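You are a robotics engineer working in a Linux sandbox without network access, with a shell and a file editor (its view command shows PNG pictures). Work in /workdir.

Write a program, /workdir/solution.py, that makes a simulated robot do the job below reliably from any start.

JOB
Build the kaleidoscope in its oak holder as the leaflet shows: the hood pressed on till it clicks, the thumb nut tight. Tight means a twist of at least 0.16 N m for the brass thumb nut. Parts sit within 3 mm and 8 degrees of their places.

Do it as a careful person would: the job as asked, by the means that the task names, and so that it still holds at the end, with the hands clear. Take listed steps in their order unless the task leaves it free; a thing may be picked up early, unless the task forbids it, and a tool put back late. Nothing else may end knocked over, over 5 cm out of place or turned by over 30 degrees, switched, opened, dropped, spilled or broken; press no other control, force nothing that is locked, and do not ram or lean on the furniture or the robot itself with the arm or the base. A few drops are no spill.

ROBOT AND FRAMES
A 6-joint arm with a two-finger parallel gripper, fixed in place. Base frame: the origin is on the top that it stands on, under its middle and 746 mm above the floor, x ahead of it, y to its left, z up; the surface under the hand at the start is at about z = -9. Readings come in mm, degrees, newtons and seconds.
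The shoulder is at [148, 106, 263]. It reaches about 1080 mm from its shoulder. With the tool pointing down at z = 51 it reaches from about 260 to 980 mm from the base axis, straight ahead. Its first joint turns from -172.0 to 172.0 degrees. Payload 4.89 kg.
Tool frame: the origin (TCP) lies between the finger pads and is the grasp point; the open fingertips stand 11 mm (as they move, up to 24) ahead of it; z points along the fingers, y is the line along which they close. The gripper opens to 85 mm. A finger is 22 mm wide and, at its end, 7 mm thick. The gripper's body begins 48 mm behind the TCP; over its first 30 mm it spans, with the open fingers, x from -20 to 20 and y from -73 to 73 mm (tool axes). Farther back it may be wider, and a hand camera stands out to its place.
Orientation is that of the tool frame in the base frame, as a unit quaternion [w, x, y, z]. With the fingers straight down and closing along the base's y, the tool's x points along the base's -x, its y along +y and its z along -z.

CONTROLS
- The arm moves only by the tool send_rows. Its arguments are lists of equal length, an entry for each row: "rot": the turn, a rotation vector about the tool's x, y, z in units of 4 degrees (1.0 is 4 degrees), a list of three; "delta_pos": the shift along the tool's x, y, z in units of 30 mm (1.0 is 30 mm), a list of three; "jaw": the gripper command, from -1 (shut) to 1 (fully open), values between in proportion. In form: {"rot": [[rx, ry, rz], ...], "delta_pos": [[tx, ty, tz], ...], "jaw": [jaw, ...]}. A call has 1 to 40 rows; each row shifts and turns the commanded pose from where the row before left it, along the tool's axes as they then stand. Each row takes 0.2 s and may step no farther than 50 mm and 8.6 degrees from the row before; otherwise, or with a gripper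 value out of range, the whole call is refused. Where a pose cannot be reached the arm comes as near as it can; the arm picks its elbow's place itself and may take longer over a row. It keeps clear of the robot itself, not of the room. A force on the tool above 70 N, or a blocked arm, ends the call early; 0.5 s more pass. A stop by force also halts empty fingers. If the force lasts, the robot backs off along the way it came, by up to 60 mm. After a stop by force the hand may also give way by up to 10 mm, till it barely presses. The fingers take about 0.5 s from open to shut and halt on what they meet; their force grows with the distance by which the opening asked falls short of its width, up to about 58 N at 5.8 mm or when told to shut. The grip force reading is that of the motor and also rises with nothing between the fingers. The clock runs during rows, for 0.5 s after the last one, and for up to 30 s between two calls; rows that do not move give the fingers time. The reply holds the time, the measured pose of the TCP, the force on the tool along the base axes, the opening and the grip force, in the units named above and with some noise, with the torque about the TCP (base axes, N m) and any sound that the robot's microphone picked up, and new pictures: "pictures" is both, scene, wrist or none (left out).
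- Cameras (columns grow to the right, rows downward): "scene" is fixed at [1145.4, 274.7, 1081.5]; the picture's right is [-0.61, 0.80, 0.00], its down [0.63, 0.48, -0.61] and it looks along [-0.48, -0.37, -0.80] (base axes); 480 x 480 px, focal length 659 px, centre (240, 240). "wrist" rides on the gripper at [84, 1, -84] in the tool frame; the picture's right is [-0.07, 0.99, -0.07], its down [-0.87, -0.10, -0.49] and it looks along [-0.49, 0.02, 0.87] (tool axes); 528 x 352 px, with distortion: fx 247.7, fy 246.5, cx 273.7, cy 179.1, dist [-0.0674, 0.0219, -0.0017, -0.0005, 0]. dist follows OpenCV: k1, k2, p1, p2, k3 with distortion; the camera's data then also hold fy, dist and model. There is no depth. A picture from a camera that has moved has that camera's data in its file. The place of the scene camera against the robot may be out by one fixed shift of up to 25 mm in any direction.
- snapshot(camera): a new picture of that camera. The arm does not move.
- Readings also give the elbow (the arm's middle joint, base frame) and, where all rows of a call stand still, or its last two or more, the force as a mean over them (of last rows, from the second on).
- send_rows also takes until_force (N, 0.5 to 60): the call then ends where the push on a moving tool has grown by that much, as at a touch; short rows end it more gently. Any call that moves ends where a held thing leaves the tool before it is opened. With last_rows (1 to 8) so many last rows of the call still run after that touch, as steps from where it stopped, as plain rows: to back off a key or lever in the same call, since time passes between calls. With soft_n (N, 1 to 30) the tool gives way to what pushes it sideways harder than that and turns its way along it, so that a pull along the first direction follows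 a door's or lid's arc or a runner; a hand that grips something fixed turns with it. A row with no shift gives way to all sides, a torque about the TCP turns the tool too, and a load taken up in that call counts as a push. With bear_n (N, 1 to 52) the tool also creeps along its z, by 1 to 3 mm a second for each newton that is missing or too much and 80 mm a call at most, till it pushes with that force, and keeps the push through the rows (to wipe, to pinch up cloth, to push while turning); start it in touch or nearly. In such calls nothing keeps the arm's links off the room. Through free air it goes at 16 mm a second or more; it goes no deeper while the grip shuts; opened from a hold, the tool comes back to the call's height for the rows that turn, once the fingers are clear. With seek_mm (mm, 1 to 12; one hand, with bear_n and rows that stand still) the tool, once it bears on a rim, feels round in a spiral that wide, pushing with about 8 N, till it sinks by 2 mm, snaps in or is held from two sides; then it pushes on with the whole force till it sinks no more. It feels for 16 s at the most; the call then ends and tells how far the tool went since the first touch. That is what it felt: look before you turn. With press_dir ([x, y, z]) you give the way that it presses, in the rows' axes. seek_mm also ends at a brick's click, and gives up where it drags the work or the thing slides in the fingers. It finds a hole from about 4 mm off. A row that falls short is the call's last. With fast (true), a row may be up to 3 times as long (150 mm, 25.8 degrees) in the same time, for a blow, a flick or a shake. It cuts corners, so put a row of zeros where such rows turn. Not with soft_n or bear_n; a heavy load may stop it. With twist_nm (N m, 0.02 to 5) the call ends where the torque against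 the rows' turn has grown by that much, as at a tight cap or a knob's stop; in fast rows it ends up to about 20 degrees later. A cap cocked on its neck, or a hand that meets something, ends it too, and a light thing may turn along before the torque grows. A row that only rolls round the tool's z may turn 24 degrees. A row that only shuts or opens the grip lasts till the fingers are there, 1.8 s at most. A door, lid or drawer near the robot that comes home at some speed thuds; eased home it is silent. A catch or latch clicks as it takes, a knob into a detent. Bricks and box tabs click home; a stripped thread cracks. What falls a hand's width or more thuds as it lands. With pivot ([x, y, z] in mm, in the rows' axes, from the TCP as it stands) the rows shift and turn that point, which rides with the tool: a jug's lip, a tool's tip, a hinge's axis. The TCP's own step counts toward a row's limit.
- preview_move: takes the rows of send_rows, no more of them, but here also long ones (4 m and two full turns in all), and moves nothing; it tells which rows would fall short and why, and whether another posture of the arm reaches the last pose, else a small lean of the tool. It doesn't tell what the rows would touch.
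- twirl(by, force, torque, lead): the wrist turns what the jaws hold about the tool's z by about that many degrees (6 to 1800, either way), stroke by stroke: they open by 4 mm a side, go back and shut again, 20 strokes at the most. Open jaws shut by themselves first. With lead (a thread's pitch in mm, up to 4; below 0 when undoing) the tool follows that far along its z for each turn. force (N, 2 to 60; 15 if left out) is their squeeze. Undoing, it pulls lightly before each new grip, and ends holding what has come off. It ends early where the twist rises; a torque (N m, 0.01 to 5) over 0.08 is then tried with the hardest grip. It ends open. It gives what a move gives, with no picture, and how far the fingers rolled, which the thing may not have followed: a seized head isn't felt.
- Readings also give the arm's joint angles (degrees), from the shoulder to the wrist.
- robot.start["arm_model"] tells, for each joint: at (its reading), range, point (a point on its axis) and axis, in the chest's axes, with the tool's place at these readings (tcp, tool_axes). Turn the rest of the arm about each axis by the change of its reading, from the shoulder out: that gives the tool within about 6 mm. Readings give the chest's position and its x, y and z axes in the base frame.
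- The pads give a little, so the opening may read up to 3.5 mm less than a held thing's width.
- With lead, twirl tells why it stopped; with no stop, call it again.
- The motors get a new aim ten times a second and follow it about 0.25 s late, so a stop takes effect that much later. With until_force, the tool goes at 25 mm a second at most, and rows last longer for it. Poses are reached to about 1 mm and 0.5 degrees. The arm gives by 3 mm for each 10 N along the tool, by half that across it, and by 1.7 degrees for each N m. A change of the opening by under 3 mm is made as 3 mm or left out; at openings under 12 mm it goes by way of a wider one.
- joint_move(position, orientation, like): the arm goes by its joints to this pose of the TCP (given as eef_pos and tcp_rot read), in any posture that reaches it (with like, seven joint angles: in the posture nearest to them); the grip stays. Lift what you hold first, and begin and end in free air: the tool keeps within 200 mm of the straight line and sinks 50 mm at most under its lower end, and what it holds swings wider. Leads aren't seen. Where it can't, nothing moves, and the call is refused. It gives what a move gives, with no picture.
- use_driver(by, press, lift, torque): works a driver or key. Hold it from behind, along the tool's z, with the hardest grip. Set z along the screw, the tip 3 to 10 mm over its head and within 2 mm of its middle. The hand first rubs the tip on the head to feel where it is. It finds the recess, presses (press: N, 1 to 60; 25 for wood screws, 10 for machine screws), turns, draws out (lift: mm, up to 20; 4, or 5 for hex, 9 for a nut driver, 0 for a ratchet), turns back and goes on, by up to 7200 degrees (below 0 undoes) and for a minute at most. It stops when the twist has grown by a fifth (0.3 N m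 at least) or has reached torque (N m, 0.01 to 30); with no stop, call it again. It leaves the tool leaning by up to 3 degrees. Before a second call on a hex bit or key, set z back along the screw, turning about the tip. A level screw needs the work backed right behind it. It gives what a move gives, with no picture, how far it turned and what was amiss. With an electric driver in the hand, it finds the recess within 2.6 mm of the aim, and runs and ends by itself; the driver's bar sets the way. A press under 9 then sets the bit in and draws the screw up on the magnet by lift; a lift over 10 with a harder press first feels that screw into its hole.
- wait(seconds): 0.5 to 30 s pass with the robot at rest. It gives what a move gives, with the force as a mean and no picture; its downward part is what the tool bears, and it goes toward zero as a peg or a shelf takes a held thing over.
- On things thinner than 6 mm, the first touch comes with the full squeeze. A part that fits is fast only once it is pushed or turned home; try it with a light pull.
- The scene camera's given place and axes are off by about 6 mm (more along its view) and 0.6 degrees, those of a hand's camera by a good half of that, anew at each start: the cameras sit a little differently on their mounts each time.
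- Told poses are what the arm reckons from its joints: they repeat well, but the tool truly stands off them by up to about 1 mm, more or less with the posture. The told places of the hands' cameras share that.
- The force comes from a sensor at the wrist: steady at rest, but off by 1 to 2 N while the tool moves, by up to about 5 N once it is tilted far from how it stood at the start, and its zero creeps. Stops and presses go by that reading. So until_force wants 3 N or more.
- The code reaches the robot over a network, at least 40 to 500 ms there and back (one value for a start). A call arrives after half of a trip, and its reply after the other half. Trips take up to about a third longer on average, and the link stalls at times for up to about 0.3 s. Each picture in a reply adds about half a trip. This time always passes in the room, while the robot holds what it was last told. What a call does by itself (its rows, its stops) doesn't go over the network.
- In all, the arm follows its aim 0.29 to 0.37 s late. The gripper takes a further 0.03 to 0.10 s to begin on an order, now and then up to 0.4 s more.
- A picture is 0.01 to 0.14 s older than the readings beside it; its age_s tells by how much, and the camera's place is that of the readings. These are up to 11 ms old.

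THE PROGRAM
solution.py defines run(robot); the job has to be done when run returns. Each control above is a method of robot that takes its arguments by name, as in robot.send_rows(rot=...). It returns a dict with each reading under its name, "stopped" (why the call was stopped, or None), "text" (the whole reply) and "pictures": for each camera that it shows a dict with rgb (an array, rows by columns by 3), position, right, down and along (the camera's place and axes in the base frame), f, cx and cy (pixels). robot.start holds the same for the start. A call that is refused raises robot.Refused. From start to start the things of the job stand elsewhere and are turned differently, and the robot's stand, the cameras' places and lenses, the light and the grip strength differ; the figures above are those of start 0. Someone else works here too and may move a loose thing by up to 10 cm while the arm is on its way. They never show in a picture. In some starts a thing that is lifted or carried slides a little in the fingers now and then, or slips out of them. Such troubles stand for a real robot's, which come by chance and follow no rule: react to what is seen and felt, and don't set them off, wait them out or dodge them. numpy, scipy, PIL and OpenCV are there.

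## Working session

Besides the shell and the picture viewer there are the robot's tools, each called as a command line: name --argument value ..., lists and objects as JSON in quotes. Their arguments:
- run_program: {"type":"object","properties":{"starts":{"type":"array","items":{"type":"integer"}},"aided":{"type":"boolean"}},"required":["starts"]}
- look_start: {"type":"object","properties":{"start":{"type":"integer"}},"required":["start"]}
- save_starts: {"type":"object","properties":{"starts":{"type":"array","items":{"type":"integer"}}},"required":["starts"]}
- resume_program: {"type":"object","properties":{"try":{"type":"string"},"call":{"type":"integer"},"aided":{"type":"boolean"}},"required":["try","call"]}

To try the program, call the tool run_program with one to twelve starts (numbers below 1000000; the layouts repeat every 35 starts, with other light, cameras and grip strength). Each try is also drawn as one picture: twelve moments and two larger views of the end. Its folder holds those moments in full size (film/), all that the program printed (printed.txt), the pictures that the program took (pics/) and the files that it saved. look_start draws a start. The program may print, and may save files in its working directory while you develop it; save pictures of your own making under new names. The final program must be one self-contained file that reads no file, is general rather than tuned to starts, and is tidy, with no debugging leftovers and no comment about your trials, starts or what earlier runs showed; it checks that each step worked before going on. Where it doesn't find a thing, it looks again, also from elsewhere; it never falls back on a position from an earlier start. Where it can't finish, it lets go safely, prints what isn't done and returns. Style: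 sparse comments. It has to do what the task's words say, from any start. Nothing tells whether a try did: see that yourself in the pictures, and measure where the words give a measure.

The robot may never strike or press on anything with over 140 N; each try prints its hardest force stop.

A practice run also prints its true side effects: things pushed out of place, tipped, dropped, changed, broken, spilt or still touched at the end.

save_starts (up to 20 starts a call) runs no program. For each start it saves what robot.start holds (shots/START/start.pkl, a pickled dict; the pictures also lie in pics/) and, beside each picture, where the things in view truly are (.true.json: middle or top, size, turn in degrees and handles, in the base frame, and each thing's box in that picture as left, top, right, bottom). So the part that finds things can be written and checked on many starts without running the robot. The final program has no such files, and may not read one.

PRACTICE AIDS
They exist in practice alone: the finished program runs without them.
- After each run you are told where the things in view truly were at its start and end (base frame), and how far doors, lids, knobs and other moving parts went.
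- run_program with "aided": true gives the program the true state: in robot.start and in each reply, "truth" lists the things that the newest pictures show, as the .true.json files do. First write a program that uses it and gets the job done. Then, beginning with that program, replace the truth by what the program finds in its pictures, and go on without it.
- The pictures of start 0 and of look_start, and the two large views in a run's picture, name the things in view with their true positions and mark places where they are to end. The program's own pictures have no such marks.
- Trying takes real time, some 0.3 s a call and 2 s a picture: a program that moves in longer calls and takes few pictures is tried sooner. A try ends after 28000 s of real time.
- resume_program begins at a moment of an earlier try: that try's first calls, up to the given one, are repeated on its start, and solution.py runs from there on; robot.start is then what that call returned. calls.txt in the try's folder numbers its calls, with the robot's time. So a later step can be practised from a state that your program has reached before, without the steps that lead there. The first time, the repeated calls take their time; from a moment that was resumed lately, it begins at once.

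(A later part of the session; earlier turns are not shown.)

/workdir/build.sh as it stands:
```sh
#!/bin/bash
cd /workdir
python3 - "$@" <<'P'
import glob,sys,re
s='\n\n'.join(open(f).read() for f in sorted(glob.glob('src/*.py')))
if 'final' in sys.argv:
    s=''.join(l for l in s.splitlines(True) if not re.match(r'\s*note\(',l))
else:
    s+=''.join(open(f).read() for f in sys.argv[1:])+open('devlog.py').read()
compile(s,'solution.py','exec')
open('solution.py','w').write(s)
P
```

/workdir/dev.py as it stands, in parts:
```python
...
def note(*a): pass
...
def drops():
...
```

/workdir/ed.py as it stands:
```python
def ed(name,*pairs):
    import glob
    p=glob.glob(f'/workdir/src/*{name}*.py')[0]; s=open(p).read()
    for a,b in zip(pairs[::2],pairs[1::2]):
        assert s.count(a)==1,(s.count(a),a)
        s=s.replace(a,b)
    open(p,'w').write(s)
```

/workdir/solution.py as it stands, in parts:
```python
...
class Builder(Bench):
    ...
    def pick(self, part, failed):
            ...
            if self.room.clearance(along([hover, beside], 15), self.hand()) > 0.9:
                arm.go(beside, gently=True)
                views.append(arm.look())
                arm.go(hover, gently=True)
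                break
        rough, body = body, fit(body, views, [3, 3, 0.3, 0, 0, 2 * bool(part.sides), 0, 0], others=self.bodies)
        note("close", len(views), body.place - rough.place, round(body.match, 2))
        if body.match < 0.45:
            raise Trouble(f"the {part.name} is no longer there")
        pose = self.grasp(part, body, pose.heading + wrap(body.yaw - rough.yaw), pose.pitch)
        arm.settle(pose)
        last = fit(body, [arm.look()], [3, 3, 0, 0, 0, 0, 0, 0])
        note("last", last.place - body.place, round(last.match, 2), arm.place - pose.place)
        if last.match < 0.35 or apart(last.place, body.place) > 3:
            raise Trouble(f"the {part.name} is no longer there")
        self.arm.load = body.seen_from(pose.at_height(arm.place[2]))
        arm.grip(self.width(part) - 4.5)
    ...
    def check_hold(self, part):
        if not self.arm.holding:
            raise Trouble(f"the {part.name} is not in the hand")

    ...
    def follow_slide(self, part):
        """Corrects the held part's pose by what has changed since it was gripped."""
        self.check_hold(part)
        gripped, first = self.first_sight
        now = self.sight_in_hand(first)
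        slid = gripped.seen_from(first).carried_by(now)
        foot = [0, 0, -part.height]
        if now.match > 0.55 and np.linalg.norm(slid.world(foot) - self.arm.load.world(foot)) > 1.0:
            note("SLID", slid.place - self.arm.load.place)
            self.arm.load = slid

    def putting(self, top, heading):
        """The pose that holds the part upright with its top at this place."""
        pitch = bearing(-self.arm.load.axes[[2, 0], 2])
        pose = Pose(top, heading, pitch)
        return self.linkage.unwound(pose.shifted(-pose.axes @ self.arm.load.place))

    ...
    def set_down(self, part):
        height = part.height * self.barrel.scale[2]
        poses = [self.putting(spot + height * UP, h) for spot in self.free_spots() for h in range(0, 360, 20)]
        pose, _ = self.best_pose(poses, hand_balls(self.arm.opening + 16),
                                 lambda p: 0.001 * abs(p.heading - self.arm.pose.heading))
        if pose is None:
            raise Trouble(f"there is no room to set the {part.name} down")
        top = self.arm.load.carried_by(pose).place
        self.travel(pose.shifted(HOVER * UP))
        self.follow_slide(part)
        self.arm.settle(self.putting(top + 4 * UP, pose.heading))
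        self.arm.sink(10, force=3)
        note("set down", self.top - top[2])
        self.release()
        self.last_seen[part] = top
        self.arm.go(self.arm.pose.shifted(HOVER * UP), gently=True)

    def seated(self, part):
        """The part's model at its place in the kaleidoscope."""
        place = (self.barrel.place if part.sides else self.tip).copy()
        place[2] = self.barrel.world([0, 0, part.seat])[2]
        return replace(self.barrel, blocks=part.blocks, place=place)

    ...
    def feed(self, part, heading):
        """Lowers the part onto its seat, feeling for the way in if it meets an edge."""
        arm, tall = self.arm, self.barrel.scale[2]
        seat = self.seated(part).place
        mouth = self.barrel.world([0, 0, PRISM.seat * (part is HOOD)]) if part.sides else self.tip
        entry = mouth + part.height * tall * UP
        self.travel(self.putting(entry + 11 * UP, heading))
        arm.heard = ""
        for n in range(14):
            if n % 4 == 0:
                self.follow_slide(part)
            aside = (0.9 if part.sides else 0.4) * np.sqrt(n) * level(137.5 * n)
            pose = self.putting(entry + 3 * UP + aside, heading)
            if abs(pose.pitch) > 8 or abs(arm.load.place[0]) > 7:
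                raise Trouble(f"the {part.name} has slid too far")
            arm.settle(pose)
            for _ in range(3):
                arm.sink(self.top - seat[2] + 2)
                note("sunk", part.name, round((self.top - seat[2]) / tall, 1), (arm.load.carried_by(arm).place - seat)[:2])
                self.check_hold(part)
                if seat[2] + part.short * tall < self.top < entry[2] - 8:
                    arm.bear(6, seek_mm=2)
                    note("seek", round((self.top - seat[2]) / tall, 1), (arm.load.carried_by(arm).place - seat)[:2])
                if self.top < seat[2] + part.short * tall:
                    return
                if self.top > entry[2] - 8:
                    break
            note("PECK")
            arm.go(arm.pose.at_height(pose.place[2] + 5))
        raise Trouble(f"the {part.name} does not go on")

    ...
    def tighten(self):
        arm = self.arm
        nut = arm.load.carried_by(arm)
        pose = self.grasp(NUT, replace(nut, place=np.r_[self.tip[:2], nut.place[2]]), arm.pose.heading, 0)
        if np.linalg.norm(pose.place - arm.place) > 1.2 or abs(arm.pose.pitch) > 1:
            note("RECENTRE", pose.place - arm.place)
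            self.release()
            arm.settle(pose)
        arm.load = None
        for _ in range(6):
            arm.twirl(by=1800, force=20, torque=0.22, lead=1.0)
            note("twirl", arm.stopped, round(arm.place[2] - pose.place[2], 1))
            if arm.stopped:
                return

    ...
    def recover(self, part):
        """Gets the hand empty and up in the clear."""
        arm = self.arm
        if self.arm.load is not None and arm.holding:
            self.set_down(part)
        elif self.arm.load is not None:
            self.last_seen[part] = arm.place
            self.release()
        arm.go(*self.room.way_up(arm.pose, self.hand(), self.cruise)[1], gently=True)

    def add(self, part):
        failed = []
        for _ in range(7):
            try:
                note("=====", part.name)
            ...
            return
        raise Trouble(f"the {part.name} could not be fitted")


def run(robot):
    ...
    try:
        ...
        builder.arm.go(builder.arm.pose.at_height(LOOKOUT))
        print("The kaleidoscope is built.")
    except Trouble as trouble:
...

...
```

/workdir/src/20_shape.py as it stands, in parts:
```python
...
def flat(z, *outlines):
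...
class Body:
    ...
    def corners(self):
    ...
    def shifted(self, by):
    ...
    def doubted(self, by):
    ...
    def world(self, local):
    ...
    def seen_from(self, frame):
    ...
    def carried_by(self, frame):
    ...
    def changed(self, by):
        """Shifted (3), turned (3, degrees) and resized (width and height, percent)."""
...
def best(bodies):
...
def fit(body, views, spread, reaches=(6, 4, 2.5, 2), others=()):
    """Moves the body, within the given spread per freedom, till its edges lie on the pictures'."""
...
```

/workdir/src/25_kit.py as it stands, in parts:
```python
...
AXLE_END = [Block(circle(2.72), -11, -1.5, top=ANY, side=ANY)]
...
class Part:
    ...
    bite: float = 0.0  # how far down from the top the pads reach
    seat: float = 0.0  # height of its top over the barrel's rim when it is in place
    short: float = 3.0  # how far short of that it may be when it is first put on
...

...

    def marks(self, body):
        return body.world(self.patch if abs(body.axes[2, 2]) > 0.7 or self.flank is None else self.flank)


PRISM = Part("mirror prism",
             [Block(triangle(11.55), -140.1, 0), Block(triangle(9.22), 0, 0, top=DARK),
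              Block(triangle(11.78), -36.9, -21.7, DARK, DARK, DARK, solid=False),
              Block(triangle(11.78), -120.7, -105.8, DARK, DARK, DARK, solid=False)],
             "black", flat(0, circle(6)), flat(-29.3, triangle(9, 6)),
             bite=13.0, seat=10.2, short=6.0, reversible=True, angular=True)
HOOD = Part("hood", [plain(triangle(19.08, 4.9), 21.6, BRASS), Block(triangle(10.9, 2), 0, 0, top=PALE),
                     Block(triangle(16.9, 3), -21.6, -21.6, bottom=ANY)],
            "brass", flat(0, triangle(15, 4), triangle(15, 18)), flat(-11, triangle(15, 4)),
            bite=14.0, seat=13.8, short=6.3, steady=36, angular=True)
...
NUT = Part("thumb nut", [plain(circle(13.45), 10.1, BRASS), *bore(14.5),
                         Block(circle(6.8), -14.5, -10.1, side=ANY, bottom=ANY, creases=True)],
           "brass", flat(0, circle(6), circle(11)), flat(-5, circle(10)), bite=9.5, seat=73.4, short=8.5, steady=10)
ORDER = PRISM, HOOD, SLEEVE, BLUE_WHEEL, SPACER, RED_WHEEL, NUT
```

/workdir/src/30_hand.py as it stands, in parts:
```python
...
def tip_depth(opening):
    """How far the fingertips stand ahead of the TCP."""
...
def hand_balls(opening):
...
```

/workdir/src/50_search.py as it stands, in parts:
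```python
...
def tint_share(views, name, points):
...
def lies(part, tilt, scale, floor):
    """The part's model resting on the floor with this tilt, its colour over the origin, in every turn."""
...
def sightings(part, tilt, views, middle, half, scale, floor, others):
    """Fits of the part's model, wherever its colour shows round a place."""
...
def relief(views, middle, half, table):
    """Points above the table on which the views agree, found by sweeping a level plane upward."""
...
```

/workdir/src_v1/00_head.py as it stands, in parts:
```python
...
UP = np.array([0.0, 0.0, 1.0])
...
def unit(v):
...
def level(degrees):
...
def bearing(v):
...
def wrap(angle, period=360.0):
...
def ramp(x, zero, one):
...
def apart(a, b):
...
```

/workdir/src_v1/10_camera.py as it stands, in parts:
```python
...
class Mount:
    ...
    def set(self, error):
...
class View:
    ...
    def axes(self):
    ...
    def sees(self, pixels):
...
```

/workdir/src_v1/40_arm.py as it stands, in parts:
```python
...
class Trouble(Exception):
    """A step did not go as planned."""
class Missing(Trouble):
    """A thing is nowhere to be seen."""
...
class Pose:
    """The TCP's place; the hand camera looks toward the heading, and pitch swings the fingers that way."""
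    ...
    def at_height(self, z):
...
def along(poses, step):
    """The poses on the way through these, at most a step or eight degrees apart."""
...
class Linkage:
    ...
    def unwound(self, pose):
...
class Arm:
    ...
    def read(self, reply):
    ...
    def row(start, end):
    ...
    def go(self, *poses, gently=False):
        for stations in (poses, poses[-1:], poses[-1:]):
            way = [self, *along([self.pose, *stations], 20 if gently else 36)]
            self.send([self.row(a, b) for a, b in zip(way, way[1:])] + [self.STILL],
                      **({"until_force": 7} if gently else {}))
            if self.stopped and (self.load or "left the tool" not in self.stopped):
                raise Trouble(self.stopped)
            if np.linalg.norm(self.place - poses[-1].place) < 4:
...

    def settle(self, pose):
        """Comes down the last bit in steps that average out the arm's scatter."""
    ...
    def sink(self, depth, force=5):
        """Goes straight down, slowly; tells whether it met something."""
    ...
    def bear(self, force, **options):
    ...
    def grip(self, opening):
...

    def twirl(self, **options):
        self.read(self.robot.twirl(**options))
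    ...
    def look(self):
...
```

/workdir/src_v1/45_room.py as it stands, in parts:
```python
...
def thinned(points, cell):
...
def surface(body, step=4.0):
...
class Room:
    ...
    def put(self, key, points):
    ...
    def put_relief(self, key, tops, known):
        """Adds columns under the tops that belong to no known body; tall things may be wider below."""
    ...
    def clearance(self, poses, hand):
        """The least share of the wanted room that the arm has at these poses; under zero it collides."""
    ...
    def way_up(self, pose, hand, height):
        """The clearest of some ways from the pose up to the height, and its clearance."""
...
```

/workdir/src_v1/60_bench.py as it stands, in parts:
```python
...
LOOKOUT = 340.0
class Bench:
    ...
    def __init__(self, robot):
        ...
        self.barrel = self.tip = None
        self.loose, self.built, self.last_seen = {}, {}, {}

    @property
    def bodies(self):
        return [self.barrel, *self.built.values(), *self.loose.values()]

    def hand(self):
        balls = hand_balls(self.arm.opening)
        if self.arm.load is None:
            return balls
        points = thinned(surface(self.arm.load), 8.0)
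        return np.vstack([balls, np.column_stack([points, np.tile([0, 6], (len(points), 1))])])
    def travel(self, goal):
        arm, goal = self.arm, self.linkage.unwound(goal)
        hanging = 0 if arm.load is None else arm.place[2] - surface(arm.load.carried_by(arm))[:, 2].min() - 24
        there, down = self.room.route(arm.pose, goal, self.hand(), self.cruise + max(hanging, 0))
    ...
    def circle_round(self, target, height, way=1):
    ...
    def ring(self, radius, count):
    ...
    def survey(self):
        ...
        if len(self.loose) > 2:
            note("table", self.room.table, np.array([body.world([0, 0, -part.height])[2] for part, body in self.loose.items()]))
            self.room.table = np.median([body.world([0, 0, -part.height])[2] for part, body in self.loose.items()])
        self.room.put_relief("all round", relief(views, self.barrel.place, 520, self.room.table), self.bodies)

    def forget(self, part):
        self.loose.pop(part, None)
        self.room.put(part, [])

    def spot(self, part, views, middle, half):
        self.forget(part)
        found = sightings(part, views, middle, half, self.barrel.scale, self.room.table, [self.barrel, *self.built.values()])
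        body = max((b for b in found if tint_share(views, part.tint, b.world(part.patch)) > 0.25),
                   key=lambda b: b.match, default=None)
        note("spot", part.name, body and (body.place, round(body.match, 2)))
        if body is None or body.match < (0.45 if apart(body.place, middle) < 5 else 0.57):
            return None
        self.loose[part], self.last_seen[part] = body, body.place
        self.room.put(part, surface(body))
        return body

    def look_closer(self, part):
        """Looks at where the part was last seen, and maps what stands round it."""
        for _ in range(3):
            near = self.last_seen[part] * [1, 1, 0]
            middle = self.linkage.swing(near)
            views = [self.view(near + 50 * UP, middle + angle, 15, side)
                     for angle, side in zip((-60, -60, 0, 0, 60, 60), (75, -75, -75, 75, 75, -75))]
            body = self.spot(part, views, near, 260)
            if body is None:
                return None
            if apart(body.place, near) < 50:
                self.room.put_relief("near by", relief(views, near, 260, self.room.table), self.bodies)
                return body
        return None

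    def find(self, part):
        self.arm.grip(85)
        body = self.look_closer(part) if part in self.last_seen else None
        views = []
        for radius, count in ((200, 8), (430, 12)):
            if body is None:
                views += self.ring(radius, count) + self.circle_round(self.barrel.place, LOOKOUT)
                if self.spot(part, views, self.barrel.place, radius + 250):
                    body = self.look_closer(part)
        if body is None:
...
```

```bash
cd /workdir && python3 - <<'E'
from ed import ed
s=open('src/60_bench.py').read()
a=s.index('    def forget(')
open('src/60_bench.py','w').write(s[:a]+'''    def forget(self, part):
        self.loose.pop(part, None)
        self.room.put(part, [])

    def remember(self, part, body):
        self.loose[part], self.last_seen[part] = body, body.middle
        self.room.put(part, surface(body))

    def candidates(self, part, views, middle, half, tilts):
        """Sightings on the table, and on top of what is built."""
        floors = [(middle, half, self.room.table)]
        for below, body in list(self.built.items())[-1:] if apart(middle, self.tip) < half + 50 else ():
            floors.append((body.place, 56, below.marks(body)[0, 2]))
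        for (near, reach, floor), tilt in itertools.product(floors, tilts):
            for body in sightings(part, tilt, views, near, reach, self.barrel.scale, floor, self.fixed):
                if tint_share(views, part.tint, part.marks(body)) > 0.25:
                    yield body

    def doubt(self, part, body):
        """Sightings count for less on other things, and where a closer look showed nothing."""
        crowded = any(apart(body.middle, b.middle) < apart(b.corners, b.middle).max() for b in self.bodies)
        return 0.1 * crowded + 0.2 * sum(
            other is part and apart(body.middle, decoy.middle) < 12 and abs(body.middle[2] - decoy.middle[2]) < 3
            for other, decoy in self.decoys)

    def spot(self, part, views, middle, half):
        self.forget(part)
        found = []
        for tilts in (part.tilts[:1], part.tilts[1:]):
            if not found or best(found).match < 0.75:
                found += [b.doubted(self.doubt(part, b)) for b in self.candidates(part, views, middle, half, tilts)]
        body = best(found)
        note("spot", part.name, body and (body.middle, round(body.match, 2), body.axes[:, 2]))
        if body is None or body.match < (0.4 if apart(body.middle, middle) < 5 else 0.48):
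            return None
        self.remember(part, body)
        return body

    def refine(self, body, near, far=()):
        """The best fit to near views: resting as it is, else raised or leaning on something."""
        options = [fit(body, near, [3, 3, 0.3, 0, 0, 3, 0, 0], others=self.bodies)]
        for lean, doubt in ((0, 0.08), (7, 0.14)):
            free = fit(body, [*near, *far], [4, 4, 6, lean, lean, 3, 0, 0], (8, 6, 4, 2.5, 2), self.fixed)
            if free.foot > self.room.table - 2.5:
                options.append(fit(free, near, [2, 2, 0.5, 0, 0, 2, 0, 0], (3, 2), self.fixed).doubted(doubt))
        return best(options)

    def look_closer(self, part):
        """Looks at where the part was last seen, and maps what stands round it."""
        for _ in range(3):
            near = self.last_seen[part] * [1, 1, 0]
            middle = self.linkage.swing(near)
            self.overview = [self.view(near + 50 * UP, middle + angle, 15, side)
                             for angle, side in zip((-60, -60, 0, 0, 60, 60), (75, -75, -75, 75, 75, -75))]
            body = self.spot(part, self.overview, near, 260)
            if body is None:
                return None
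            if apart(body.middle, near) < 50:
                self.room.put_relief("near by", relief(self.overview, near, 260, self.room.table), self.bodies)
                return body
        return None

    def find(self, part):
        self.arm.grip(85)
        body = self.look_closer(part) if part in self.last_seen else None
        views = []
        for radius, count in ((200, 8), (430, 12)):
            if body is None:
                views += self.ring(radius, count) + self.circle_round(self.barrel.place, LOOKOUT)
                if self.spot(part, views, self.barrel.place, radius + 250):
                    body = self.look_closer(part)
        if body is None:
            raise Missing(f"the {part.name} was not found")
        return body
''')
ed('bench','''        self.loose, self.built, self.last_seen = {}, {}, {}

    @property
    def bodies(self):
        return [self.barrel, *self.built.values(), *self.loose.values()]
''','''        self.loose, self.built, self.last_seen = {}, {}, {}
        self.overview, self.decoys = [], []

    @property
    def fixed(self):
        return [self.barrel, *self.built.values()]

    @property
    def bodies(self):
        return [*self.fixed, *self.loose.values()]
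''','''arm.place[2] - surface(arm.load.carried_by(arm))[:, 2].min() - 24''','''arm.place[2] - arm.held.foot - 24''',
'''np.array([body.world([0, 0, -part.height])[2] for part, body in self.loose.items()]))''','''np.array([body.foot for body in self.loose.values()]))''',
'''np.median([body.world([0, 0, -part.height])[2] for part, body in self.loose.items()])''','''np.median([body.foot for body in self.loose.values()])''')
ed('kit','''    def marks(self''','''    @property
    def tilts(self):
        return [0] if self.flank is None else [0, 90] if self.reversible else [0, 90, 180]

    def marks(self''')
ed('arm','''            way = [self, *along([self.pose, *stations], 20 if gently else 36)]
''','''            way = [self, self.pose, *along([self.pose, *stations], 20 if gently else 36)]
''','''            if self.stopped and (self.load or "left the tool" not in self.stopped):
''','''            if self.stopped and ("left the tool" not in self.stopped or self.load and not self.holding):
''','''    def twirl(self''','''    @property
    def held(self):
        return self.load.carried_by(self)

    def twirl(self''')
E
cat > src/65_holds.py <<'E'
# ---------------------------------------------------------------- ways to hold a part

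@dataclass
class Hold:
    pose: Pose
    width: float
    cost: float
    swing: float = None  # change of pitch with which the part is set down again; None if it can be fitted as it is


def gripped_outline(held):
    return held.world(flat(0, held.blocks[0].outline))


def centred(body, pose):
    """The pose with the part midway between the pads, and the part's width there."""
    across = gripped_outline(body.seen_from(pose))[:, 1]
    return pose.shifted((across.max() + across.min()) / 2 * pose.axes[:, 1]), np.ptp(across)


def upright_pitch(held):
    """The hand's pitch at which the held part stands upright."""
    return bearing(-held.axes[[2, 0], 2])


def face_side(held):
    """Which finger, 1 or -1 along the tool's y, lies on a face of a three-sided part."""
    return np.sign(np.cos(np.radians(3 * bearing(held.axes[1]))))


def headings(part, body):
    """Headings in which the pads meet the part squarely, each with a cost for what is amiss."""
    lying = abs(body.axes[2, 2]) < 0.7
    for heading in (bearing(body.axes[:, 2]) + np.array([0, 180]) if lying
                    else body.yaw + 90 + np.arange(0, 360, 60 if part.angular else 15)):
        yield heading, 4 * abs(body.axes[:, 2] @ level(heading + 90))


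def standing_holds(part, body):
    """Holds in which the pads reach the part's bite down its sides."""
    up = body.axes[:, 2]
    for (heading, askew), pitch in itertools.product(headings(part, body),
                                                     (0, 10, -10, 18, -18, 26, -26, 34, -34, -43, -52, -60)):
        pose, width = centred(body, Pose(body.world([0, 0, -part.bite]), heading, pitch))
        x, _, z = pose.axes.T
        slant = upright_pitch(body.seen_from(pose))
        edge = np.clip(slant / 4, -6, 6)
        pose = pose.shifted((11 - abs(edge)) * abs(x @ up) * up - edge * x - tip_depth(width - 2) * z)
        ready = pitch == 0 and up[2] > np.cos(np.radians(2))
        yield Hold(pose, width, askew + 0.5 * (not ready) + 0.01 * abs(slant), None if ready else slant - pitch)


def pad_place(held, pitches, width, skim):
    """Where the pads' front edge holds most of the part and clears the table in both pitches; and how much."""
    x, z = np.mgrid[-40:41, -25:26].reshape(2, -1) * 1.0
    outline = gripped_outline(held)
    contact = outline[outline[:, 1] > outline[:, 1].max() - 0.8].mean(0)
    line = contact - np.arange(0.5, -held.blocks[0].z0 * held.scale[2])[:, None] * held.axes[:, 2]
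    inside = np.minimum(11 - np.abs(line[:, :1] - x), z - line[:, 2:])
    hold = ramp(inside, -3 * skim, 3 - 3 * skim).sum(0)
    palm = hand_balls(width)
    palm = palm[palm[:, 2] < -50] - [0, 0, tip_depth(width), 0, 0]
    for pitch, gap in zip(pitches, (-0.5 if skim else 1.5, 1.0)):
        up = Pose(UP, 0, pitch).axes[2]
        lowest = min(-11 * abs(up[0]) - gap, np.min(palm[:, :3] @ up - palm[:, 3] - 0.7 * palm[:, 4]))
        hold *= x * up[0] + z * up[2] + lowest > (held.corners @ up).min()
    k = np.argmax(hold - 0.05 * np.hypot(x, z - 6))
    return np.array([x[k], 0, z[k]]), hold[k]


def righting_holds(part, body):
    """Holds on a fallen part that allow it a quarter turn toward upright."""
    lying = abs(body.axes[2, 2]) < 0.7
    skim = lying and part.angular
    for (heading, askew), pitch in itertools.product(headings(part, body),
                                                     [0] if skim else (36, 28, 20, 0, -20, -36, -54, -60)):
        pose, width = centred(body, Pose(body.middle, heading, pitch))
        held = body.seen_from(pose)
        for goal, short in itertools.product(([0, 180] if part.reversible else [0]) if lying else [90, -90],
                                             np.unique([0, part.steady / 2, part.steady]) if lying else [0]):
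            swing = wrap(upright_pitch(held) + goal - pitch)
            swing -= np.sign(swing) * short
            if -95 < pitch + swing < 40:
                place, length = pad_place(held, (pitch, pitch + swing), width, skim)
                if length > 2:
                    yield Hold(pose.shifted(pose.axes @ (place - tip_depth(width - 2) * UP)), width,
                               askew + 0.08 * max(8 - length, 0) + 0.2 * short / (part.steady + 1), swing)
E
cat > src/70_job.py <<'E'
# ---------------------------------------------------------------- picking up and setting down

HOVER = 32.0


class Handler(Bench):
    def __init__(self, robot):
        super().__init__(robot)
        self.first_sight = self.rest_pitch = None
        self.failed = []

    def easiest(self, options):
        middle = self.linkage.swing(self.tip)
        return middle + min(wrap(np.array(options) - middle), key=abs)

    @property
    def axle_heading(self):
        return self.easiest(self.barrel.yaw + np.array([0, 180]))

    def barrel_heading(self, face):
        return self.easiest(self.barrel.yaw - 90 * face + np.array([120, -120]))

    def best_hold(self, holds, spare):
        """The hold with the most room round it and on the way to it, less its cost."""
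        rated = []
        for hold in holds:
            pose, hand = self.linkage.unwound(hold.pose), hand_balls(min(hold.width + spare, 85))
            room = self.room.clearance([pose.shifted(z * UP) for z in (0, 10, 20, HOVER)], hand)
            tried = sum(abs(wrap(pose.heading - f.heading)) < 40 and apart(pose.place, f.place) < 20 for f in self.failed)
            at_hand = abs(pose.heading - self.arm.pose.heading) + abs(pose.pitch - self.arm.pose.pitch) < 6
            cost = (hold.cost + 0.5 * tried + 0.001 * abs(pose.heading - self.linkage.swing(pose.place))
                    - 0.25 * (at_hand and np.linalg.norm(pose.place - self.arm.place) < 90))
            if room > 0:
                rated.append((room, cost, hand, replace(hold, pose=pose)))
        score, choice = -np.inf, None
        for room, cost, hand, hold in sorted(rated, key=lambda r: r[1] - r[0])[:25]:
            if room - cost > score + 0.1:
                room = min(room, self.room.way_up(hold.pose.shifted(HOVER * UP), hand, self.cruise + 30)[0])
                if room > 0 and room - cost > score:
                    score, choice = room - cost, hold
        note("pose", round(score, 2), choice and (choice.pose.place.round(), round(choice.pose.heading), round(choice.pose.pitch), choice.swing, round(choice.cost, 2)))
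        if choice is None:
            raise Trouble("there is no room for the hand")
        return choice

    def choose_hold(self, part, body):
        hold = self.best_hold((standing_holds if body.axes[2, 2] > 0.7 else righting_holds)(part, body), 20)
        if part.angular and hold.swing is None:
            # Off centre, so that the knuckles will pass the axle.
            away = level(self.barrel_heading(face_side(body.seen_from(hold.pose)))) @ self.barrel.axes[:, 0]
            hold.pose = hold.pose.shifted(2.5 * np.sign(away) * hold.pose.axes[:, 0])
        return hold

    def examine(self, part, body, hold):
        """Hovers over the hold, and tells how the part truly lies."""
        arm = self.arm
        arm.grip(hold.width + 20)
        hover = hold.pose.at_height(max(hold.pose.place[2], body.corners[:, 2].max() + 6) + HOVER)
        self.travel(hover)
        views = [arm.look()]
        for ahead in (60, 40, -50):
            beside = hover.shifted(ahead * level(hover.heading) + 10 * UP)
            if self.room.clearance(along([hover, beside], 15), self.hand()) > 0.9:
                arm.go(beside, gently=True)
                views.append(arm.look())
                arm.go(hover, gently=True)
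                break
        rivals = [b for b in self.candidates(part, views, body.middle, 40, part.tilts)
                  if b.axes[:, 2] @ body.axes[:, 2] < 0.9 and not (part.reversible and b.axes[:, 2] @ body.axes[:, 2] < -0.9)]
        seen = best([self.refine(body, views, self.overview), *rivals])
        note("close", len(views), seen.middle - body.middle, seen.axes[:, 2], round(max([0] + [b.match for b in rivals]), 2), round(seen.match, 2))
        if seen.match < 0.45:
            self.decoys.append((part, body))
            raise Trouble(f"the {part.name} is not there")
        return seen

    def pick(self, part, body):
        """Lifts the part; tells whether it is held so that it can be fitted."""
        arm = self.arm
        self.forget(part)
        hold = self.choose_hold(part, body)
        for _ in range(3):
            body = self.examine(part, body, hold)
            hold = self.choose_hold(part, body)
            if apart(hold.pose.place, arm.place) < 10 and np.linalg.norm(arm.row(arm, hold.pose)[:3]) < 8:
                break
        else:
            raise Trouble(f"it is not clear how the {part.name} lies")
        self.failed.append(hold.pose)
        if abs(body.axes[2, 2]) < 0.7 and part.angular:
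            self.skim(hold)
        else:
            arm.settle(hold.pose)
            last = fit(body, [arm.look()], [3, 3, 0, 0, 0, 0, 0, 0])
            note("last", last.place - body.place, round(last.match, 2), arm.place - hold.pose.place)
            if last.match < 0.35 or apart(last.place, body.place) > 3:
                raise Trouble(f"the {part.name} is no longer there")
        arm.load = body.seen_from(hold.pose.at_height(arm.place[2]))
        self.rest_pitch = None if hold.swing is None else hold.pose.pitch + hold.swing
        arm.grip(hold.width - 4.3)
        self.check_hold(part)
        self.first_sight = arm.load, self.sight_in_hand(arm.load)
        self.lift()
        self.check_hold(part)
        self.failed.pop()
        return hold.swing is None

    def skim(self, hold):
        """Sets the fingertips on the table, close beside a part that is widest at its bottom."""
        self.arm.settle(hold.pose.shifted(8 * UP))
        self.arm.grip(hold.width + 5)
        self.arm.sink(12, force=3)

    def lift(self):
        """Goes straight up, and off the barrel if the part is on it."""
        held = self.arm.held
        threaded = min(apart(held.place, self.tip), apart(held.place, self.barrel.place)) < 10
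        self.arm.go(self.arm.pose.shifted(max(HOVER, threaded * (self.tip[2] + 10 - held.foot)) * UP), gently=True)

    def check_hold(self, part):
        if not self.arm.holding:
            raise Trouble(f"the {part.name} is not in the hand")

    def sight_in_hand(self, guess):
        arm = self.arm
        view = arm.look()
        freedoms = np.zeros((4, 8))
        freedoms[:3, :3], freedoms[3, 3:6] = arm.axes.T * [[2], [0.4], [2]], 2 * arm.axes[:, 1]
        seen = fit(guess.carried_by(arm), [view], freedoms).seen_from(arm)
        if seen.match < 0.75 or np.linalg.norm(seen.place - guess.place) > 1.5:
            for x, z, tilt in itertools.product((-8, -4, 0, 4, 8), (0, 4, 8), (-9, 0, 9)):
                moved = guess.changed(np.array([x, 0, z, 0, tilt, 0, 0, 0]))
                other = fit(moved.carried_by(arm), [view], freedoms).seen_from(arm)
                seen = best([seen, other.doubted(0.03 + 0.005 * abs(tilt))])
            seen = fit(seen.carried_by(arm), [view], freedoms, (3, 2)).seen_from(arm)
        note("in hand", seen.place - guess.place, Rotation.from_matrix(seen.axes @ guess.axes.T).as_rotvec(degrees=True)[1].round(2), round(seen.match, 2))
        return seen

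    def follow_slide(self, part):
        """Corrects the held part's pose by what has changed since it was gripped."""
        self.check_hold(part)
        gripped, first = self.first_sight
        now = self.sight_in_hand(first)
        slid = gripped.seen_from(first).carried_by(now)
        foot = [0, 0, -part.height]
        if min(first.match, now.match) > 0.55 and np.linalg.norm(slid.world(foot) - self.arm.load.world(foot)) > 1.0:
            note("SLID", slid.place - self.arm.load.place)
            self.arm.load = slid

    def release(self):
        self.arm.load = None
        self.arm.grip(self.arm.opening + 16)

    def free_spots(self):
        """Open places between things that are known to be on the table, the best first."""
        known = np.array([self.barrel.place, *self.last_seen.values()]) * [1, 1, 0]
        known += 0.12 * (known.mean(0) - known)
        spots = np.vstack([np.linspace(a, b, 12) for a, b in itertools.combinations(known, 2)])
        spots = thinned(spots, 20.0) + self.room.table * UP
        room = np.minimum(self.room.tree.query(spots + 15 * UP)[0], 110)
        awkward = np.maximum(np.abs(apart(spots, self.linkage.shoulder) - 600) - 200, 0)
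        cramped = [max(150 - apart(spot, self.tip), 0) + 80 * (1 - self.room.clearance(
            [Pose(spot + 25 * UP, self.linkage.swing(spot))], hand_balls(40))) for spot in spots]
        costs = (awkward + cramped - room + 4 * np.maximum(60 - room, 0) + 0.03 * apart(spots, self.arm.place)) / 100
        for _ in range(6):
            k = np.argmin(costs)
            yield spots[k], costs[k]
            costs[apart(spots, spots[k]) < 50] += 9

    def set_down(self, part):
        arm = self.arm
        self.follow_slide(part)
        pitch = upright_pitch(arm.load) if self.rest_pitch is None else self.rest_pitch
        holds = []
        for (spot, cost), heading in itertools.product(self.free_spots(), range(0, 360, 20)):
            body = arm.load.carried_by(Pose(spot, heading, pitch))
            holds.append(Hold(Pose(2 * spot - [*body.middle[:2], body.foot], heading, pitch), arm.opening, cost))
        pose = self.best_hold(holds, 16).pose
        self.failed.append(pose)
        self.travel(pose.shifted(HOVER * UP))
        self.follow_slide(part)
        if self.rest_pitch is None or not part.steady:
            pose = replace(pose, pitch=pitch + wrap(upright_pitch(arm.load) - pitch, 180))
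        arm.settle(pose.shifted((self.room.table + 4 - arm.load.carried_by(pose).foot) * UP))
        arm.sink(12, force=3)
        note("set down", arm.held.foot - self.room.table)
        self.last_seen[part] = arm.held.middle
        self.release()
        self.failed.pop()
        arm.go(arm.pose.shifted(HOVER * unit(0.3 * UP - arm.axes[:, 2])), gently=True)

    def let_go(self, part):
        """Gets the hand empty and up in the clear."""
        arm = self.arm
        for patience in range(5, -2, -1):
            try:
                if arm.load is not None and arm.holding and patience > 0:
                    if arm.place[2] < self.cruise:
                        self.lift()
                    self.set_down(part)
                elif arm.load is not None:
                    self.last_seen[part] = arm.place
                    arm.down = -UP @ arm.axes
                    arm.sink(arm.holding * (arm.held.foot - self.room.table + 5), force=3)
                    self.release()
                arm.go(*self.room.way_up(arm.pose, self.hand(), self.cruise)[1], gently=True)
                return
            except Trouble as trouble:
                print(f"While letting go of the {part.name}: {trouble}.")
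                note("TROUBLE in let_go", trouble, arm.place)
E
cat > src/80_build.py <<'E'
# ---------------------------------------------------------------- building

class Builder(Handler):
    def seated(self, part):
        """The part's model at its place in the kaleidoscope."""
        place = (self.barrel.place if part.angular else self.tip).copy()
        place[2] = self.barrel.world([0, 0, part.seat])[2]
        return replace(self.barrel, blocks=part.blocks, place=place)

    def putting(self, top, heading):
        """The pose that holds the part upright with its top at this place."""
        pose = Pose(top, heading, upright_pitch(self.arm.load))
        return self.linkage.unwound(pose.shifted(-pose.axes @ self.arm.load.place))

    def feed(self, part):
        """Lowers the part onto its seat, feeling for the way in if it meets an edge."""
        arm, tall = self.arm, self.barrel.scale[2]
        heading = self.barrel_heading(face_side(arm.load)) if part.angular else self.axle_heading
        seat = self.seated(part).place
        mouth = self.barrel.world([0, 0, PRISM.seat * (part is HOOD)]) if part.angular else self.tip
        entry = mouth + part.height * tall * UP
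        self.travel(self.putting(entry + 11 * UP, heading))
        arm.heard = ""
        for n in range(14):
            if n % 4 == 0:
                self.follow_slide(part)
            aside = (0.9 if part.angular else 0.4) * np.sqrt(n) * level(137.5 * n)
            pose = self.putting(entry + 3 * UP + aside, heading)
            if abs(pose.pitch) > 8 or abs(arm.load.place[0]) > 7:
                raise Trouble(f"the {part.name} has slid too far")
            arm.settle(pose)
            for _ in range(3):
                arm.sink(arm.held.place[2] - seat[2] + 2)
                note("sunk", part.name, round((arm.held.place[2] - seat[2]) / tall, 1), (arm.held.place - seat)[:2])
                self.check_hold(part)
                if seat[2] + part.short * tall < arm.held.place[2] < entry[2] - 8:
                    arm.bear(6, seek_mm=2)
                    note("seek", round((arm.held.place[2] - seat[2]) / tall, 1), (arm.held.place - seat)[:2])
                if arm.held.place[2] < seat[2] + part.short * tall:
                    return
                if arm.held.place[2] > entry[2] - 8:
                    break
            note("PECK")
            arm.go(arm.pose.at_height(pose.place[2] + 5))
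        raise Trouble(f"the {part.name} does not go on")

    def press_hood(self):
        """Presses with the fingertips on the brass on both sides of the window; tells whether it clicked."""
        arm, hood = self.arm, self.seated(HOOD)
        face = min((1, -1), key=lambda f: abs(self.barrel_heading(f) - arm.pose.heading))
        pose = Pose(hood.place + (tip_depth(32) + 4) * UP, self.barrel_heading(face))
        x, y, _ = pose.axes.T
        pose = pose.shifted(-4.7 * hood.scale[0] * face * y - 2 * np.sign(x @ hood.axes[:, 0]) * x)
        arm.grip(32 * hood.scale[0])
        self.travel(pose.at_height(self.cruise))
        for again in range(3):
            arm.settle(pose)
            arm.sink(8)
            for force in (12, 26, 40, 52):
                arm.bear(force)
                if self.clicked:
                    break
            if again and not self.clicked:
                arm.sink(4, force=10)
            note("pressed", arm.heard, force, arm.place[2] - tip_depth(32) - hood.place[2])
            arm.rise(28)
            if self.clicked:
                break
        return self.clicked

    @property
    def clicked(self):
        return "snap" in self.arm.heard or "click" in self.arm.heard

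    def tighten(self, nut):
        """Turns the nut down the thread; tells whether it came tight."""
        arm = self.arm
        top = np.r_[self.tip[:2], nut.place[2]]
        pose, width = centred(replace(nut, place=top), Pose(top, self.axle_heading))
        pose = pose.shifted((tip_depth(width - 2) - NUT.bite * nut.scale[2]) * UP)
        if arm.load is None:
            arm.grip(width + 16)
            self.travel(pose.shifted(HOVER * UP))
            arm.settle(pose)
        elif np.linalg.norm(pose.place - arm.place) > 1.2 or abs(arm.pose.pitch) > 1:
            note("RECENTRE", pose.place - arm.place)
            self.release()
            arm.settle(pose)
        arm.load = None
        for _ in range(6):
            arm.twirl(by=1800, force=20, torque=TIGHT, lead=1.0)
            note("twirl", arm.stopped, round(arm.place[2] - pose.place[2], 1))
            if arm.stopped:
                break
        tight = "torque" in arm.stopped
        arm.grip(width + 16)
        return tight

    def on_barrel(self, part):
        """The part as it is seen on or over its seat, if it is there. Notes where the axle stands now."""
        self.arm.grip(85)
        seated, self.overview = self.seated(part), []
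        highest = 20 if part.angular else self.tip[2] - seated.foot
        for heading in (self.axle_heading, self.easiest(self.axle_heading + np.array([80, -80]))):
            for ahead, side in ((10, 35), (75, 0), (10, -35)):
                pose = Pose(self.tip, heading).at_height(self.cruise)
                self.travel(pose.shifted(pose.axes @ [-ahead, side, 0]))
                self.overview.append(self.arm.look())
            body = best(fit(seated.shifted(rise * UP), self.overview, [1, 1, 2, 0, 0, 0, 0, 0], (4, 3, 2), self.fixed)
                        for rise in np.arange(0, highest, 4))
            note("in place", part.name, body.place - seated.place, round(body.match, 2))
            if body.match > 0.55:
                break
        end = fit(replace(self.barrel, blocks=AXLE_END, place=self.tip), self.overview,
                  [1.5, 1.5, 0, 0, 0, 0, 0, 0], (4, 3, 2, 2), [body] * (body.match > 0.42))
        note("tip", end.place - self.tip, round(end.match, 2))
        if end.match > 0.45:
            self.tip = end.place
        return body if body.match > 0.42 else None

    def add(self, part):
        """Puts the part on and fastens it; after any mishap it goes on from what it sees."""
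        body, fast = None, part not in (HOOD, NUT)
        self.failed = []
        for _ in range(16):
            note("=====", part.name)
            gap = np.inf if body is None else body.place[2] - self.seated(part).place[2]
            if fast and gap < SEATED:
                self.built[part] = self.seated(part)
                self.room.put(part, surface(self.built[part]))
                return
            try:
                if part is HOOD and gap < 2 * SEATED:
                    fast = self.press_hood()
                elif part is NUT and gap < NUT.short:
                    fast = self.tighten(body)
                elif self.pick(part, body or self.find(part)):
                    self.feed(part)
                    if part is NUT:
                        fast = self.tighten(self.arm.held)
                    else:
                        self.last_seen[part] = self.arm.place
                        self.release()
                        self.arm.go(self.arm.pose.at_height(self.cruise))
            except Missing:
                raise
            except Trouble as trouble:
                print(f"With the {part.name}: {trouble}.")
                note("TROUBLE", trouble, self.arm.place)
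            self.let_go(part)
            body = self.on_barrel(part) if apart(self.arm.place, self.tip) < 90 else None
        raise Trouble(f"the {part.name} could not be fitted")


def run(robot):
    builder = Builder(robot)
    try:
        builder.survey()
        for part in ORDER:
            builder.add(part)
        print("The kaleidoscope is built.")
    except Trouble as trouble:
        print(f"Stopped: {trouble}. Not done:", ", ".join(p.name for p in ORDER if p not in builder.built))
    with suppress(Trouble):
        builder.arm.go(builder.arm.pose.at_height(LOOKOUT), gently=True)
E
python3 - <<'E'
from ed import ed
ed('build','''class Builder(Handler):''','''TIGHT = 0.22
SEATED = 2.6


class Builder(Handler):''')
E
python3 - <<'E'
import os; os.chdir('/workdir')
from dev import *
for s,p,t,V,scale,table in drops():
    if p.flank is None: continue
    for tilt in p.tilts[1:]:
        b=lies(p,tilt,scale,0)[0]; t0=time.time(); H=list(righting_holds(p,b))
        print(p.name,tilt,scale,len(H),round(time.time()-t0,1))
        seen=set()
        for h in sorted(H,key=lambda h:h.cost):
            k=(h.pose.pitch,round(h.swing))
            if k in seen or len(seen)>3: continue
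            seen.add(k); held=b.seen_from(h.pose); print('   ',k,'w',round(h.width,1),'cost',round(h.cost,2),'middle from tip',held.middle-[0,0,tip_depth(h.width-2)])
E
```

```text
thumb nut 90 [1.05 1.05 1.1 ] 14 0.0
    (-54, 90) w 28.3 cost 0.0 middle from tip [ 1.  0. -4.]
    (-60, 90) w 28.3 cost 0.0 middle from tip [-0.  0. -4.]
    (36, -90) w 28.3 cost 0.0 middle from tip [-3.  0. -5.]
    (28, -90) w 28.3 cost 0.0 middle from tip [-3. -0. -5.]
thumb nut 180 [1.05 1.05 1.1 ] 96 0.1
    (-60, 90) w 28.3 cost 0.13 middle from tip [-8. -0. -2.]
    (-54, 90) w 28.3 cost 0.14 middle from tip [-8.  0. -2.]
    (28, -90) w 28.3 cost 0.34 middle from tip [ 3. -0.  0.]
    (36, -90) w 28.3 cost 0.36 middle from tip [5. 0. 0.]
sleeve 90 [1.05 1.05 1.1 ] 30 0.0
    (36, -90) w 16.1 cost 0.0 middle from tip [ 4.  0. -3.]
    (28, -90) w 16.1 cost 0.0 middle from tip [-1.  0. -1.]
    (20, -90) w 16.1 cost 0.0 middle from tip [-10.   0.   1.]
    (-54, 90) w 16.1 cost 0.0 middle from tip [-3.  0.  0.]
thumb nut 90 [1.01 1.01 0.94] 14 0.0
    (28, -90) w 27.1 cost 0.0 middle from tip [-5. -0. -5.]
    (36, -90) w 27.1 cost 0.06 middle from tip [-4.  0. -3.]
    (28, -85) w 27.1 cost 0.09 middle from tip [-5. -0. -5.]
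    (-60, 90) w 27.1 cost 0.12 middle from tip [ 1.  0. -3.]
thumb nut 180 [1.01 1.01 0.94] 96 0.1
    (-60, 90) w 27.1 cost 0.19 middle from tip [-9.  0. -2.]
    (-54, 90) w 27.0 cost 0.29 middle from tip [-8. -0. -1.]
    (28, -90) w 27.1 cost 0.45 middle from tip [ 3. -0.  1.]
    (36, -90) w 27.0 cost 0.47 middle from tip [ 5. -0.  1.]
spacer 90 [1.01 1.01 0.94] 22 0.0
    (0, -54) w 17.6 cost 0.19 middle from tip [-4.  0. -3.]
    (-54, 54) w 17.6 cost 0.19 middle from tip [-6.  0. -5.]
    (-60, 54) w 17.6 cost 0.19 middle from tip [-7.  0. -7.]
    (20, -54) w 17.6 cost 0.2 middle from tip [-2.  0. -3.]
spacer 90 [1.03 1.03 1.02] 24 0.0
    (0, -54) w 17.9 cost 0.19 middle from tip [-4.  0. -3.]
    (-54, 54) w 17.9 cost 0.19 middle from tip [-6.  0. -5.]
    (-60, 54) w 17.9 cost 0.19 middle from tip [-6.  0. -6.]
    (-20, 54) w 17.9 cost 0.2 middle from tip [ 2.  0. -3.]
sleeve 90 [1.03 1.03 1.02] 30 0.0
    (36, -90) w 15.7 cost 0.0 middle from tip [ 3.  0. -2.]
    (28, -90) w 15.7 cost 0.0 middle from tip [-2.  0.  0.]
    (-54, 90) w 15.7 cost 0.0 middle from tip [-4.  0. -1.]
    (-60, 90) w 15.7 cost 0.0 middle from tip [-6.  0. -4.]
sleeve 90 [0.89 0.89 0.97] 30 0.0
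    (28, -90) w 13.6 cost 0.02 middle from tip [-2.  0.  1.]
    (-60, 90) w 13.6 cost 0.06 middle from tip [-5.  0.  0.]
    (20, -85) w 13.6 cost 0.09 middle from tip [-4.  0.  0.]
    (-54, 90) w 13.6 cost 0.1 middle from tip [-3.  0.  2.]
hood 90 [0.89 0.89 0.97] 1 0.0
    (0, -54) w 54.4 cost 0.19 middle from tip [  0.  -0. -14.]
hood 180 [0.89 0.89 0.97] 30 0.0
    (36, -90) w 47.1 cost 0.0 middle from tip [ 6.   -6.59 -7.  ]
    (28, -90) w 47.1 cost 0.0 middle from tip [ 6.   -6.59 -7.  ]
    (20, -90) w 47.1 cost 0.0 middle from tip [-3.   -6.59 -4.  ]
    (-54, 90) w 47.1 cost 0.0 middle from tip [-4.   -6.59 -5.  ]
mirror prism 90 [0.89 0.89 0.97] 2 0.0
    (0, -90) w 35.5 cost 0.0 middle from tip [ -6.   0. -10.]
```

```bash
cd /workdir && python3 - <<'E'
from ed import ed
ed('job','self.arm.sink(12, force=3)\n\n    def lift','self.arm.sink(16, force=3)\n\n    def lift')
E
./build.sh && python3 -m pyflakes solution.py 2>&1 | grep -v "'note'" | head
```

```text
python3.13: No module named pyflakes
```

run_program --starts '[37,56]'

```text
start 37: the program ran to its end; ended at 1068 s after 609 calls; force stops 0; side effects: none; picture: runs/011_start37/film.png
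truly, at the start (base frame, mm): mirror prism middle [832.0, -238.0, 63.0], turned 58.0 degrees; long brass sleeve middle [601.0, -318.0, 8.0], turned -104.0 degrees; blue glass wheel middle [452.0, -161.0, 1.0], turned -113.0 degrees; black spacer middle [776.0, -288.0, -3.0], turned 49.0 degrees; red glass wheel middle [491.0, -347.0, 1.0], turned 115.0 degrees; brass end hood middle [598.0, -90.0, 3.0], turned -7.0 degrees; brass thumb nut middle [771.0, -387.0, 0.0], turned 144.0 degrees; kaleidoscope barrel middle [584.0, -252.0, 107.0], turned -178.0 degrees; copper patina bottle middle [732.0, -167.0, 67.0], turned -163.0 degrees
truly, at the end (base frame, mm): blue glass wheel middle [586.0, -287.0, 163.0], turned -155.0 degrees; red glass wheel middle [585.0, -288.0, 189.0], turned 73.0 degrees; brass end hood middle [577.0, -258.0, 142.0], turned -57.0 degrees; brass thumb nut middle [575.0, -248.0, 198.0], turned -141.0 degrees; rose window leaflet middle [4.0, -570.0, 132.0], turned -178.0 degrees; yellow glass petal middle [181.0, -397.0, 2.0], turned -175.0 degrees; rose frame middle [-7.0, -297.0, 2.0], turned -178.0 degrees; pink glass lozenge middle [169.0, -288.0, 2.0], turned 138.0 degrees; pink glass lozenge middle [276.0, -403.0, 2.0], turned 139.0 degrees; purple glass petal middle [256.0, -313.0, 2.0], turned -125.0 degrees; teal glass lozenge middle [-194.0, -385.0, 2.0], turned -177.0 degrees
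With the sleeve: the sleeve is no longer there.
With the blue wheel: stopped in row 14: the held thing left the tool; the commanded pose is now the measured one.
Stopped: the thumb nut was not found. Not done: thumb nut

start 56: the program ran to its end; ended at 2667 s after 1078 calls; force stops 0; side effects: none; picture: runs/011_start56/film.png
truly, at the start (base frame, mm): mirror prism middle [235.0, -844.0, 59.0], turned 105.0 degrees; long brass sleeve middle [328.0, -901.0, 13.0], turned -32.0 degrees; blue glass wheel middle [209.0, -510.0, 7.0], turned -135.0 degrees; black spacer middle [466.0, -804.0, 3.0], turned 60.0 degrees; red glass wheel middle [364.0, -598.0, 7.0], turned -77.0 degrees; brass end hood middle [134.0, -686.0, 9.0], turned -119.0 degrees; brass thumb nut middle [204.0, -776.0, 6.0], turned -56.0 degrees; kaleidoscope barrel middle [228.0, -679.0, 95.0], turned 132.0 degrees; orange glass petal middle [141.0, -366.0, 9.0], turned -175.0 degrees; teal glass lozenge middle [72.0, -343.0, 9.0], turned 140.0 degrees; purple glass petal middle [39.0, -468.0, 9.0], turned 164.0 degrees; pink glass lozenge middle [-3.0, -407.0, 9.0], turned 159.0 degrees
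truly, at the end (base frame, mm): blue glass wheel middle [210.0, -695.0, 143.0], turned 176.0 degrees; red glass wheel middle [210.0, -696.0, 165.0], turned -140.0 degrees; brass end hood middle [236.0, -672.0, 125.0], turned 133.0 degrees; brass thumb nut middle [200.0, -760.0, 6.0], turned -18.0 degrees; kaleidoscope barrel middle [229.0, -678.0, 95.0], turned 132.0 degrees
Stopped: the thumb nut could not be fitted. Not done: thumb nut
```

```bash
cd /workdir && for s in 37 56; do echo "--- $s"; awk '/^[0-9]/{n=$1} /===== thumb/{f=1} f&&/^#/{print n,substr($0,1,150)}' runs/011_start$s/trace.txt | head -40; done
```

```text
--- 37
390 # ===== thumb nut
403 # spot thumb nut (array([ 770.7 , -385.41,    0.56]), 0.89, array([0., 0., 1.]))
403 # pose 0.96 (array([ 771., -385.,   20.]), -75, 0, None, np.float64(0.0))
410 # close 2 [ 0.33 -0.46  0.07] [0. 0. 1.] 0.38 0.87
410 # pose 1.21 (array([ 771., -386.,   20.]), -75, 0, None, np.float64(0.0))
415 # last [ 0.11 -0.03  0.  ] 0.84 [-0.13 -0.43 -0.14]
417 # in hand [ 0.94  0.38 -0.69] -0.32 0.93
421 # in hand [-0.5  -0.26  0.46] 1.54 0.77
426 # sunk thumb nut 11.4 [-0.05 -0.09]
426 # PECK
432 # sunk thumb nut 11.4 [-0.25  0.11]
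432 # PECK
438 # sunk thumb nut 11.3 [-0.25 -0.45]
438 # PECK
444 # sunk thumb nut 11.3 [0.37 0.35]
444 # PECK
446 # in hand [-0.47  0.17  0.28] 1.4 0.81
451 # sunk thumb nut 11.3 [-1.03 -0.15]
451 # PECK
457 # sunk thumb nut 11.2 [ 1.47 -0.93]
457 # PECK
463 # sunk thumb nut 11.0 [-0.45  0.23]
463 # PECK
469 # sunk thumb nut 11.1 [-0.67 -0.97]
469 # PECK
471 # in hand [-0.1  -0.03  0.21] 1.22 0.77
476 # sunk thumb nut 11.3 [1.71 0.55]
476 # PECK
482 # sunk thumb nut 10.8 [-1.17  0.23]
482 # PECK
488 # sunk thumb nut 11.0 [ 0.33 -0.77]
488 # PECK
494 # sunk thumb nut 6.8 [0.63 1.91]
494 # RECENTRE [-0.63 -1.87  0.14]
500 # twirl the jaws are shut, and hold nothing -0.4
509 # in place thumb nut [1.02 0.23 3.77] 0.21
515 # in place thumb nut [-0.64 -0.38  0.09] 0.21
515 # tip [ 0.36 -0.87  0.  ] 0.4
515 # ===== thumb nut
528 # spot thumb nut (array([ 509.74, -558.51,    6.12]), 0.39, array([ 0.28, -0.96,  0.  ]))
--- 56
454 # ===== thumb nut
467 # spot thumb nut (array([ 203.88, -777.22,    7.27]), 0.96, array([0., 0., 1.]))
467 # pose 0.07 (array([ 206., -782.,   30.]), -240, 26, np.float64(-7.105427357601002e-15), np.float64(0.76))
471 # close 1 [-0.03  0.64 -0.03] [0. 0. 1.] 0.41 0.89
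471 # pose 0.19 (array([ 206., -781.,   30.]), -240, 26, np.float64(-7.105427357601002e-15), np.float64(0.76))
476 # last [-0.38  0.71  0.  ] 0.91 [-0.45  0.4   0.53]
478 # in hand [ 0.15  0.02 -0.81] 0.11 0.94
481 # in hand [-0.7  -0.11 -0.21] 1.01 0.89
481 # pose -3.92 (array([ 203., -765.,   31.]), -240, 26, None, np.float64(4.02))
484 # in hand [-0.52  0.17  0.05] 0.69 0.95
489 # set down -0.8057123728793529
499 # in place thumb nut [ 1.04  0.5  -0.01] 0.2
505 # in place thumb nut [-0.17 -0.18 -1.72] 0.17
505 # tip [ 0.3  -0.48  0.  ] 0.57
505 # ===== thumb nut
518 # spot thumb nut (array([ 200.06, -760.02,    7.54]), 0.97, array([0., 0., 1.]))
518 # pose -0.36 (array([ 206., -766.,   30.]), -225, 34, np.float64(0.0), np.float64(0.84))
522 # close 1 [-0.39  0.48 -0.01] [0. 0. 1.] 0.38 0.92
522 # pose -0.05 (array([ 206., -766.,   30.]), -225, 34, np.float64(0.0), np.float64(0.84))
527 # last [ 0.57 -0.15  0.  ] 0.89 [-0.01  0.3   0.2 ]
529 # in hand [ 0.61 -0.14 -0.32] -0.09 0.93
532 # in hand [-0.49  0.14  0.62] 0.31 0.96
532 # pose -3.15 (array([ 207., -766.,   30.]), -220, 34, None, np.float64(4.02))
535 # in hand [-0.59  0.15  0.63] 0.11 0.96
540 # set down 0.0932293875474377
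543 # ===== thumb nut
556 # spot thumb nut (array([ 199.75, -760.79,    6.97]), 0.95, array([0., 0., 1.]))
556 # pose -0.43 (array([ 206., -767.,   29.]), -225, 34, np.float64(0.0), np.float64(0.84))
560 # close 1 [-0.21  0.93  0.06] [0. 0. 1.] 0.44 0.92
560 # pose -0.08 (array([ 206., -766.,   30.]), -225, 34, np.float64(0.0), np.float64(0.84))
565 # last [-0.74  0.53  0.  ] 0.88 [-0.69  0.13  0.3 ]
567 # in hand [ 0.33 -0.08 -0.69] -0.29 0.92
570 # in hand [ 0.11 -0.07  0.55] 0.49 0.96
570 # pose -3.15 (array([ 207., -766.,   30.]), -220, 34, None, np.float64(4.02))
573 # in hand [0.15 0.07 0.43] 0.4 0.96
578 # set down -0.22309546221326126
581 # ===== thumb nut
594 # spot thumb nut (array([ 200.54, -761.3 ,    7.79]), 0.95, array([0., 0., 1.]))
594 # pose -0.53 (array([ 207., -767.,   30.]), -225, 34, np.float64(0.0), np.float64(0.84))
598 # close 1 [ 0.45  0.22 -0.07] [0. 0. 1.] 0.39 0.91
```

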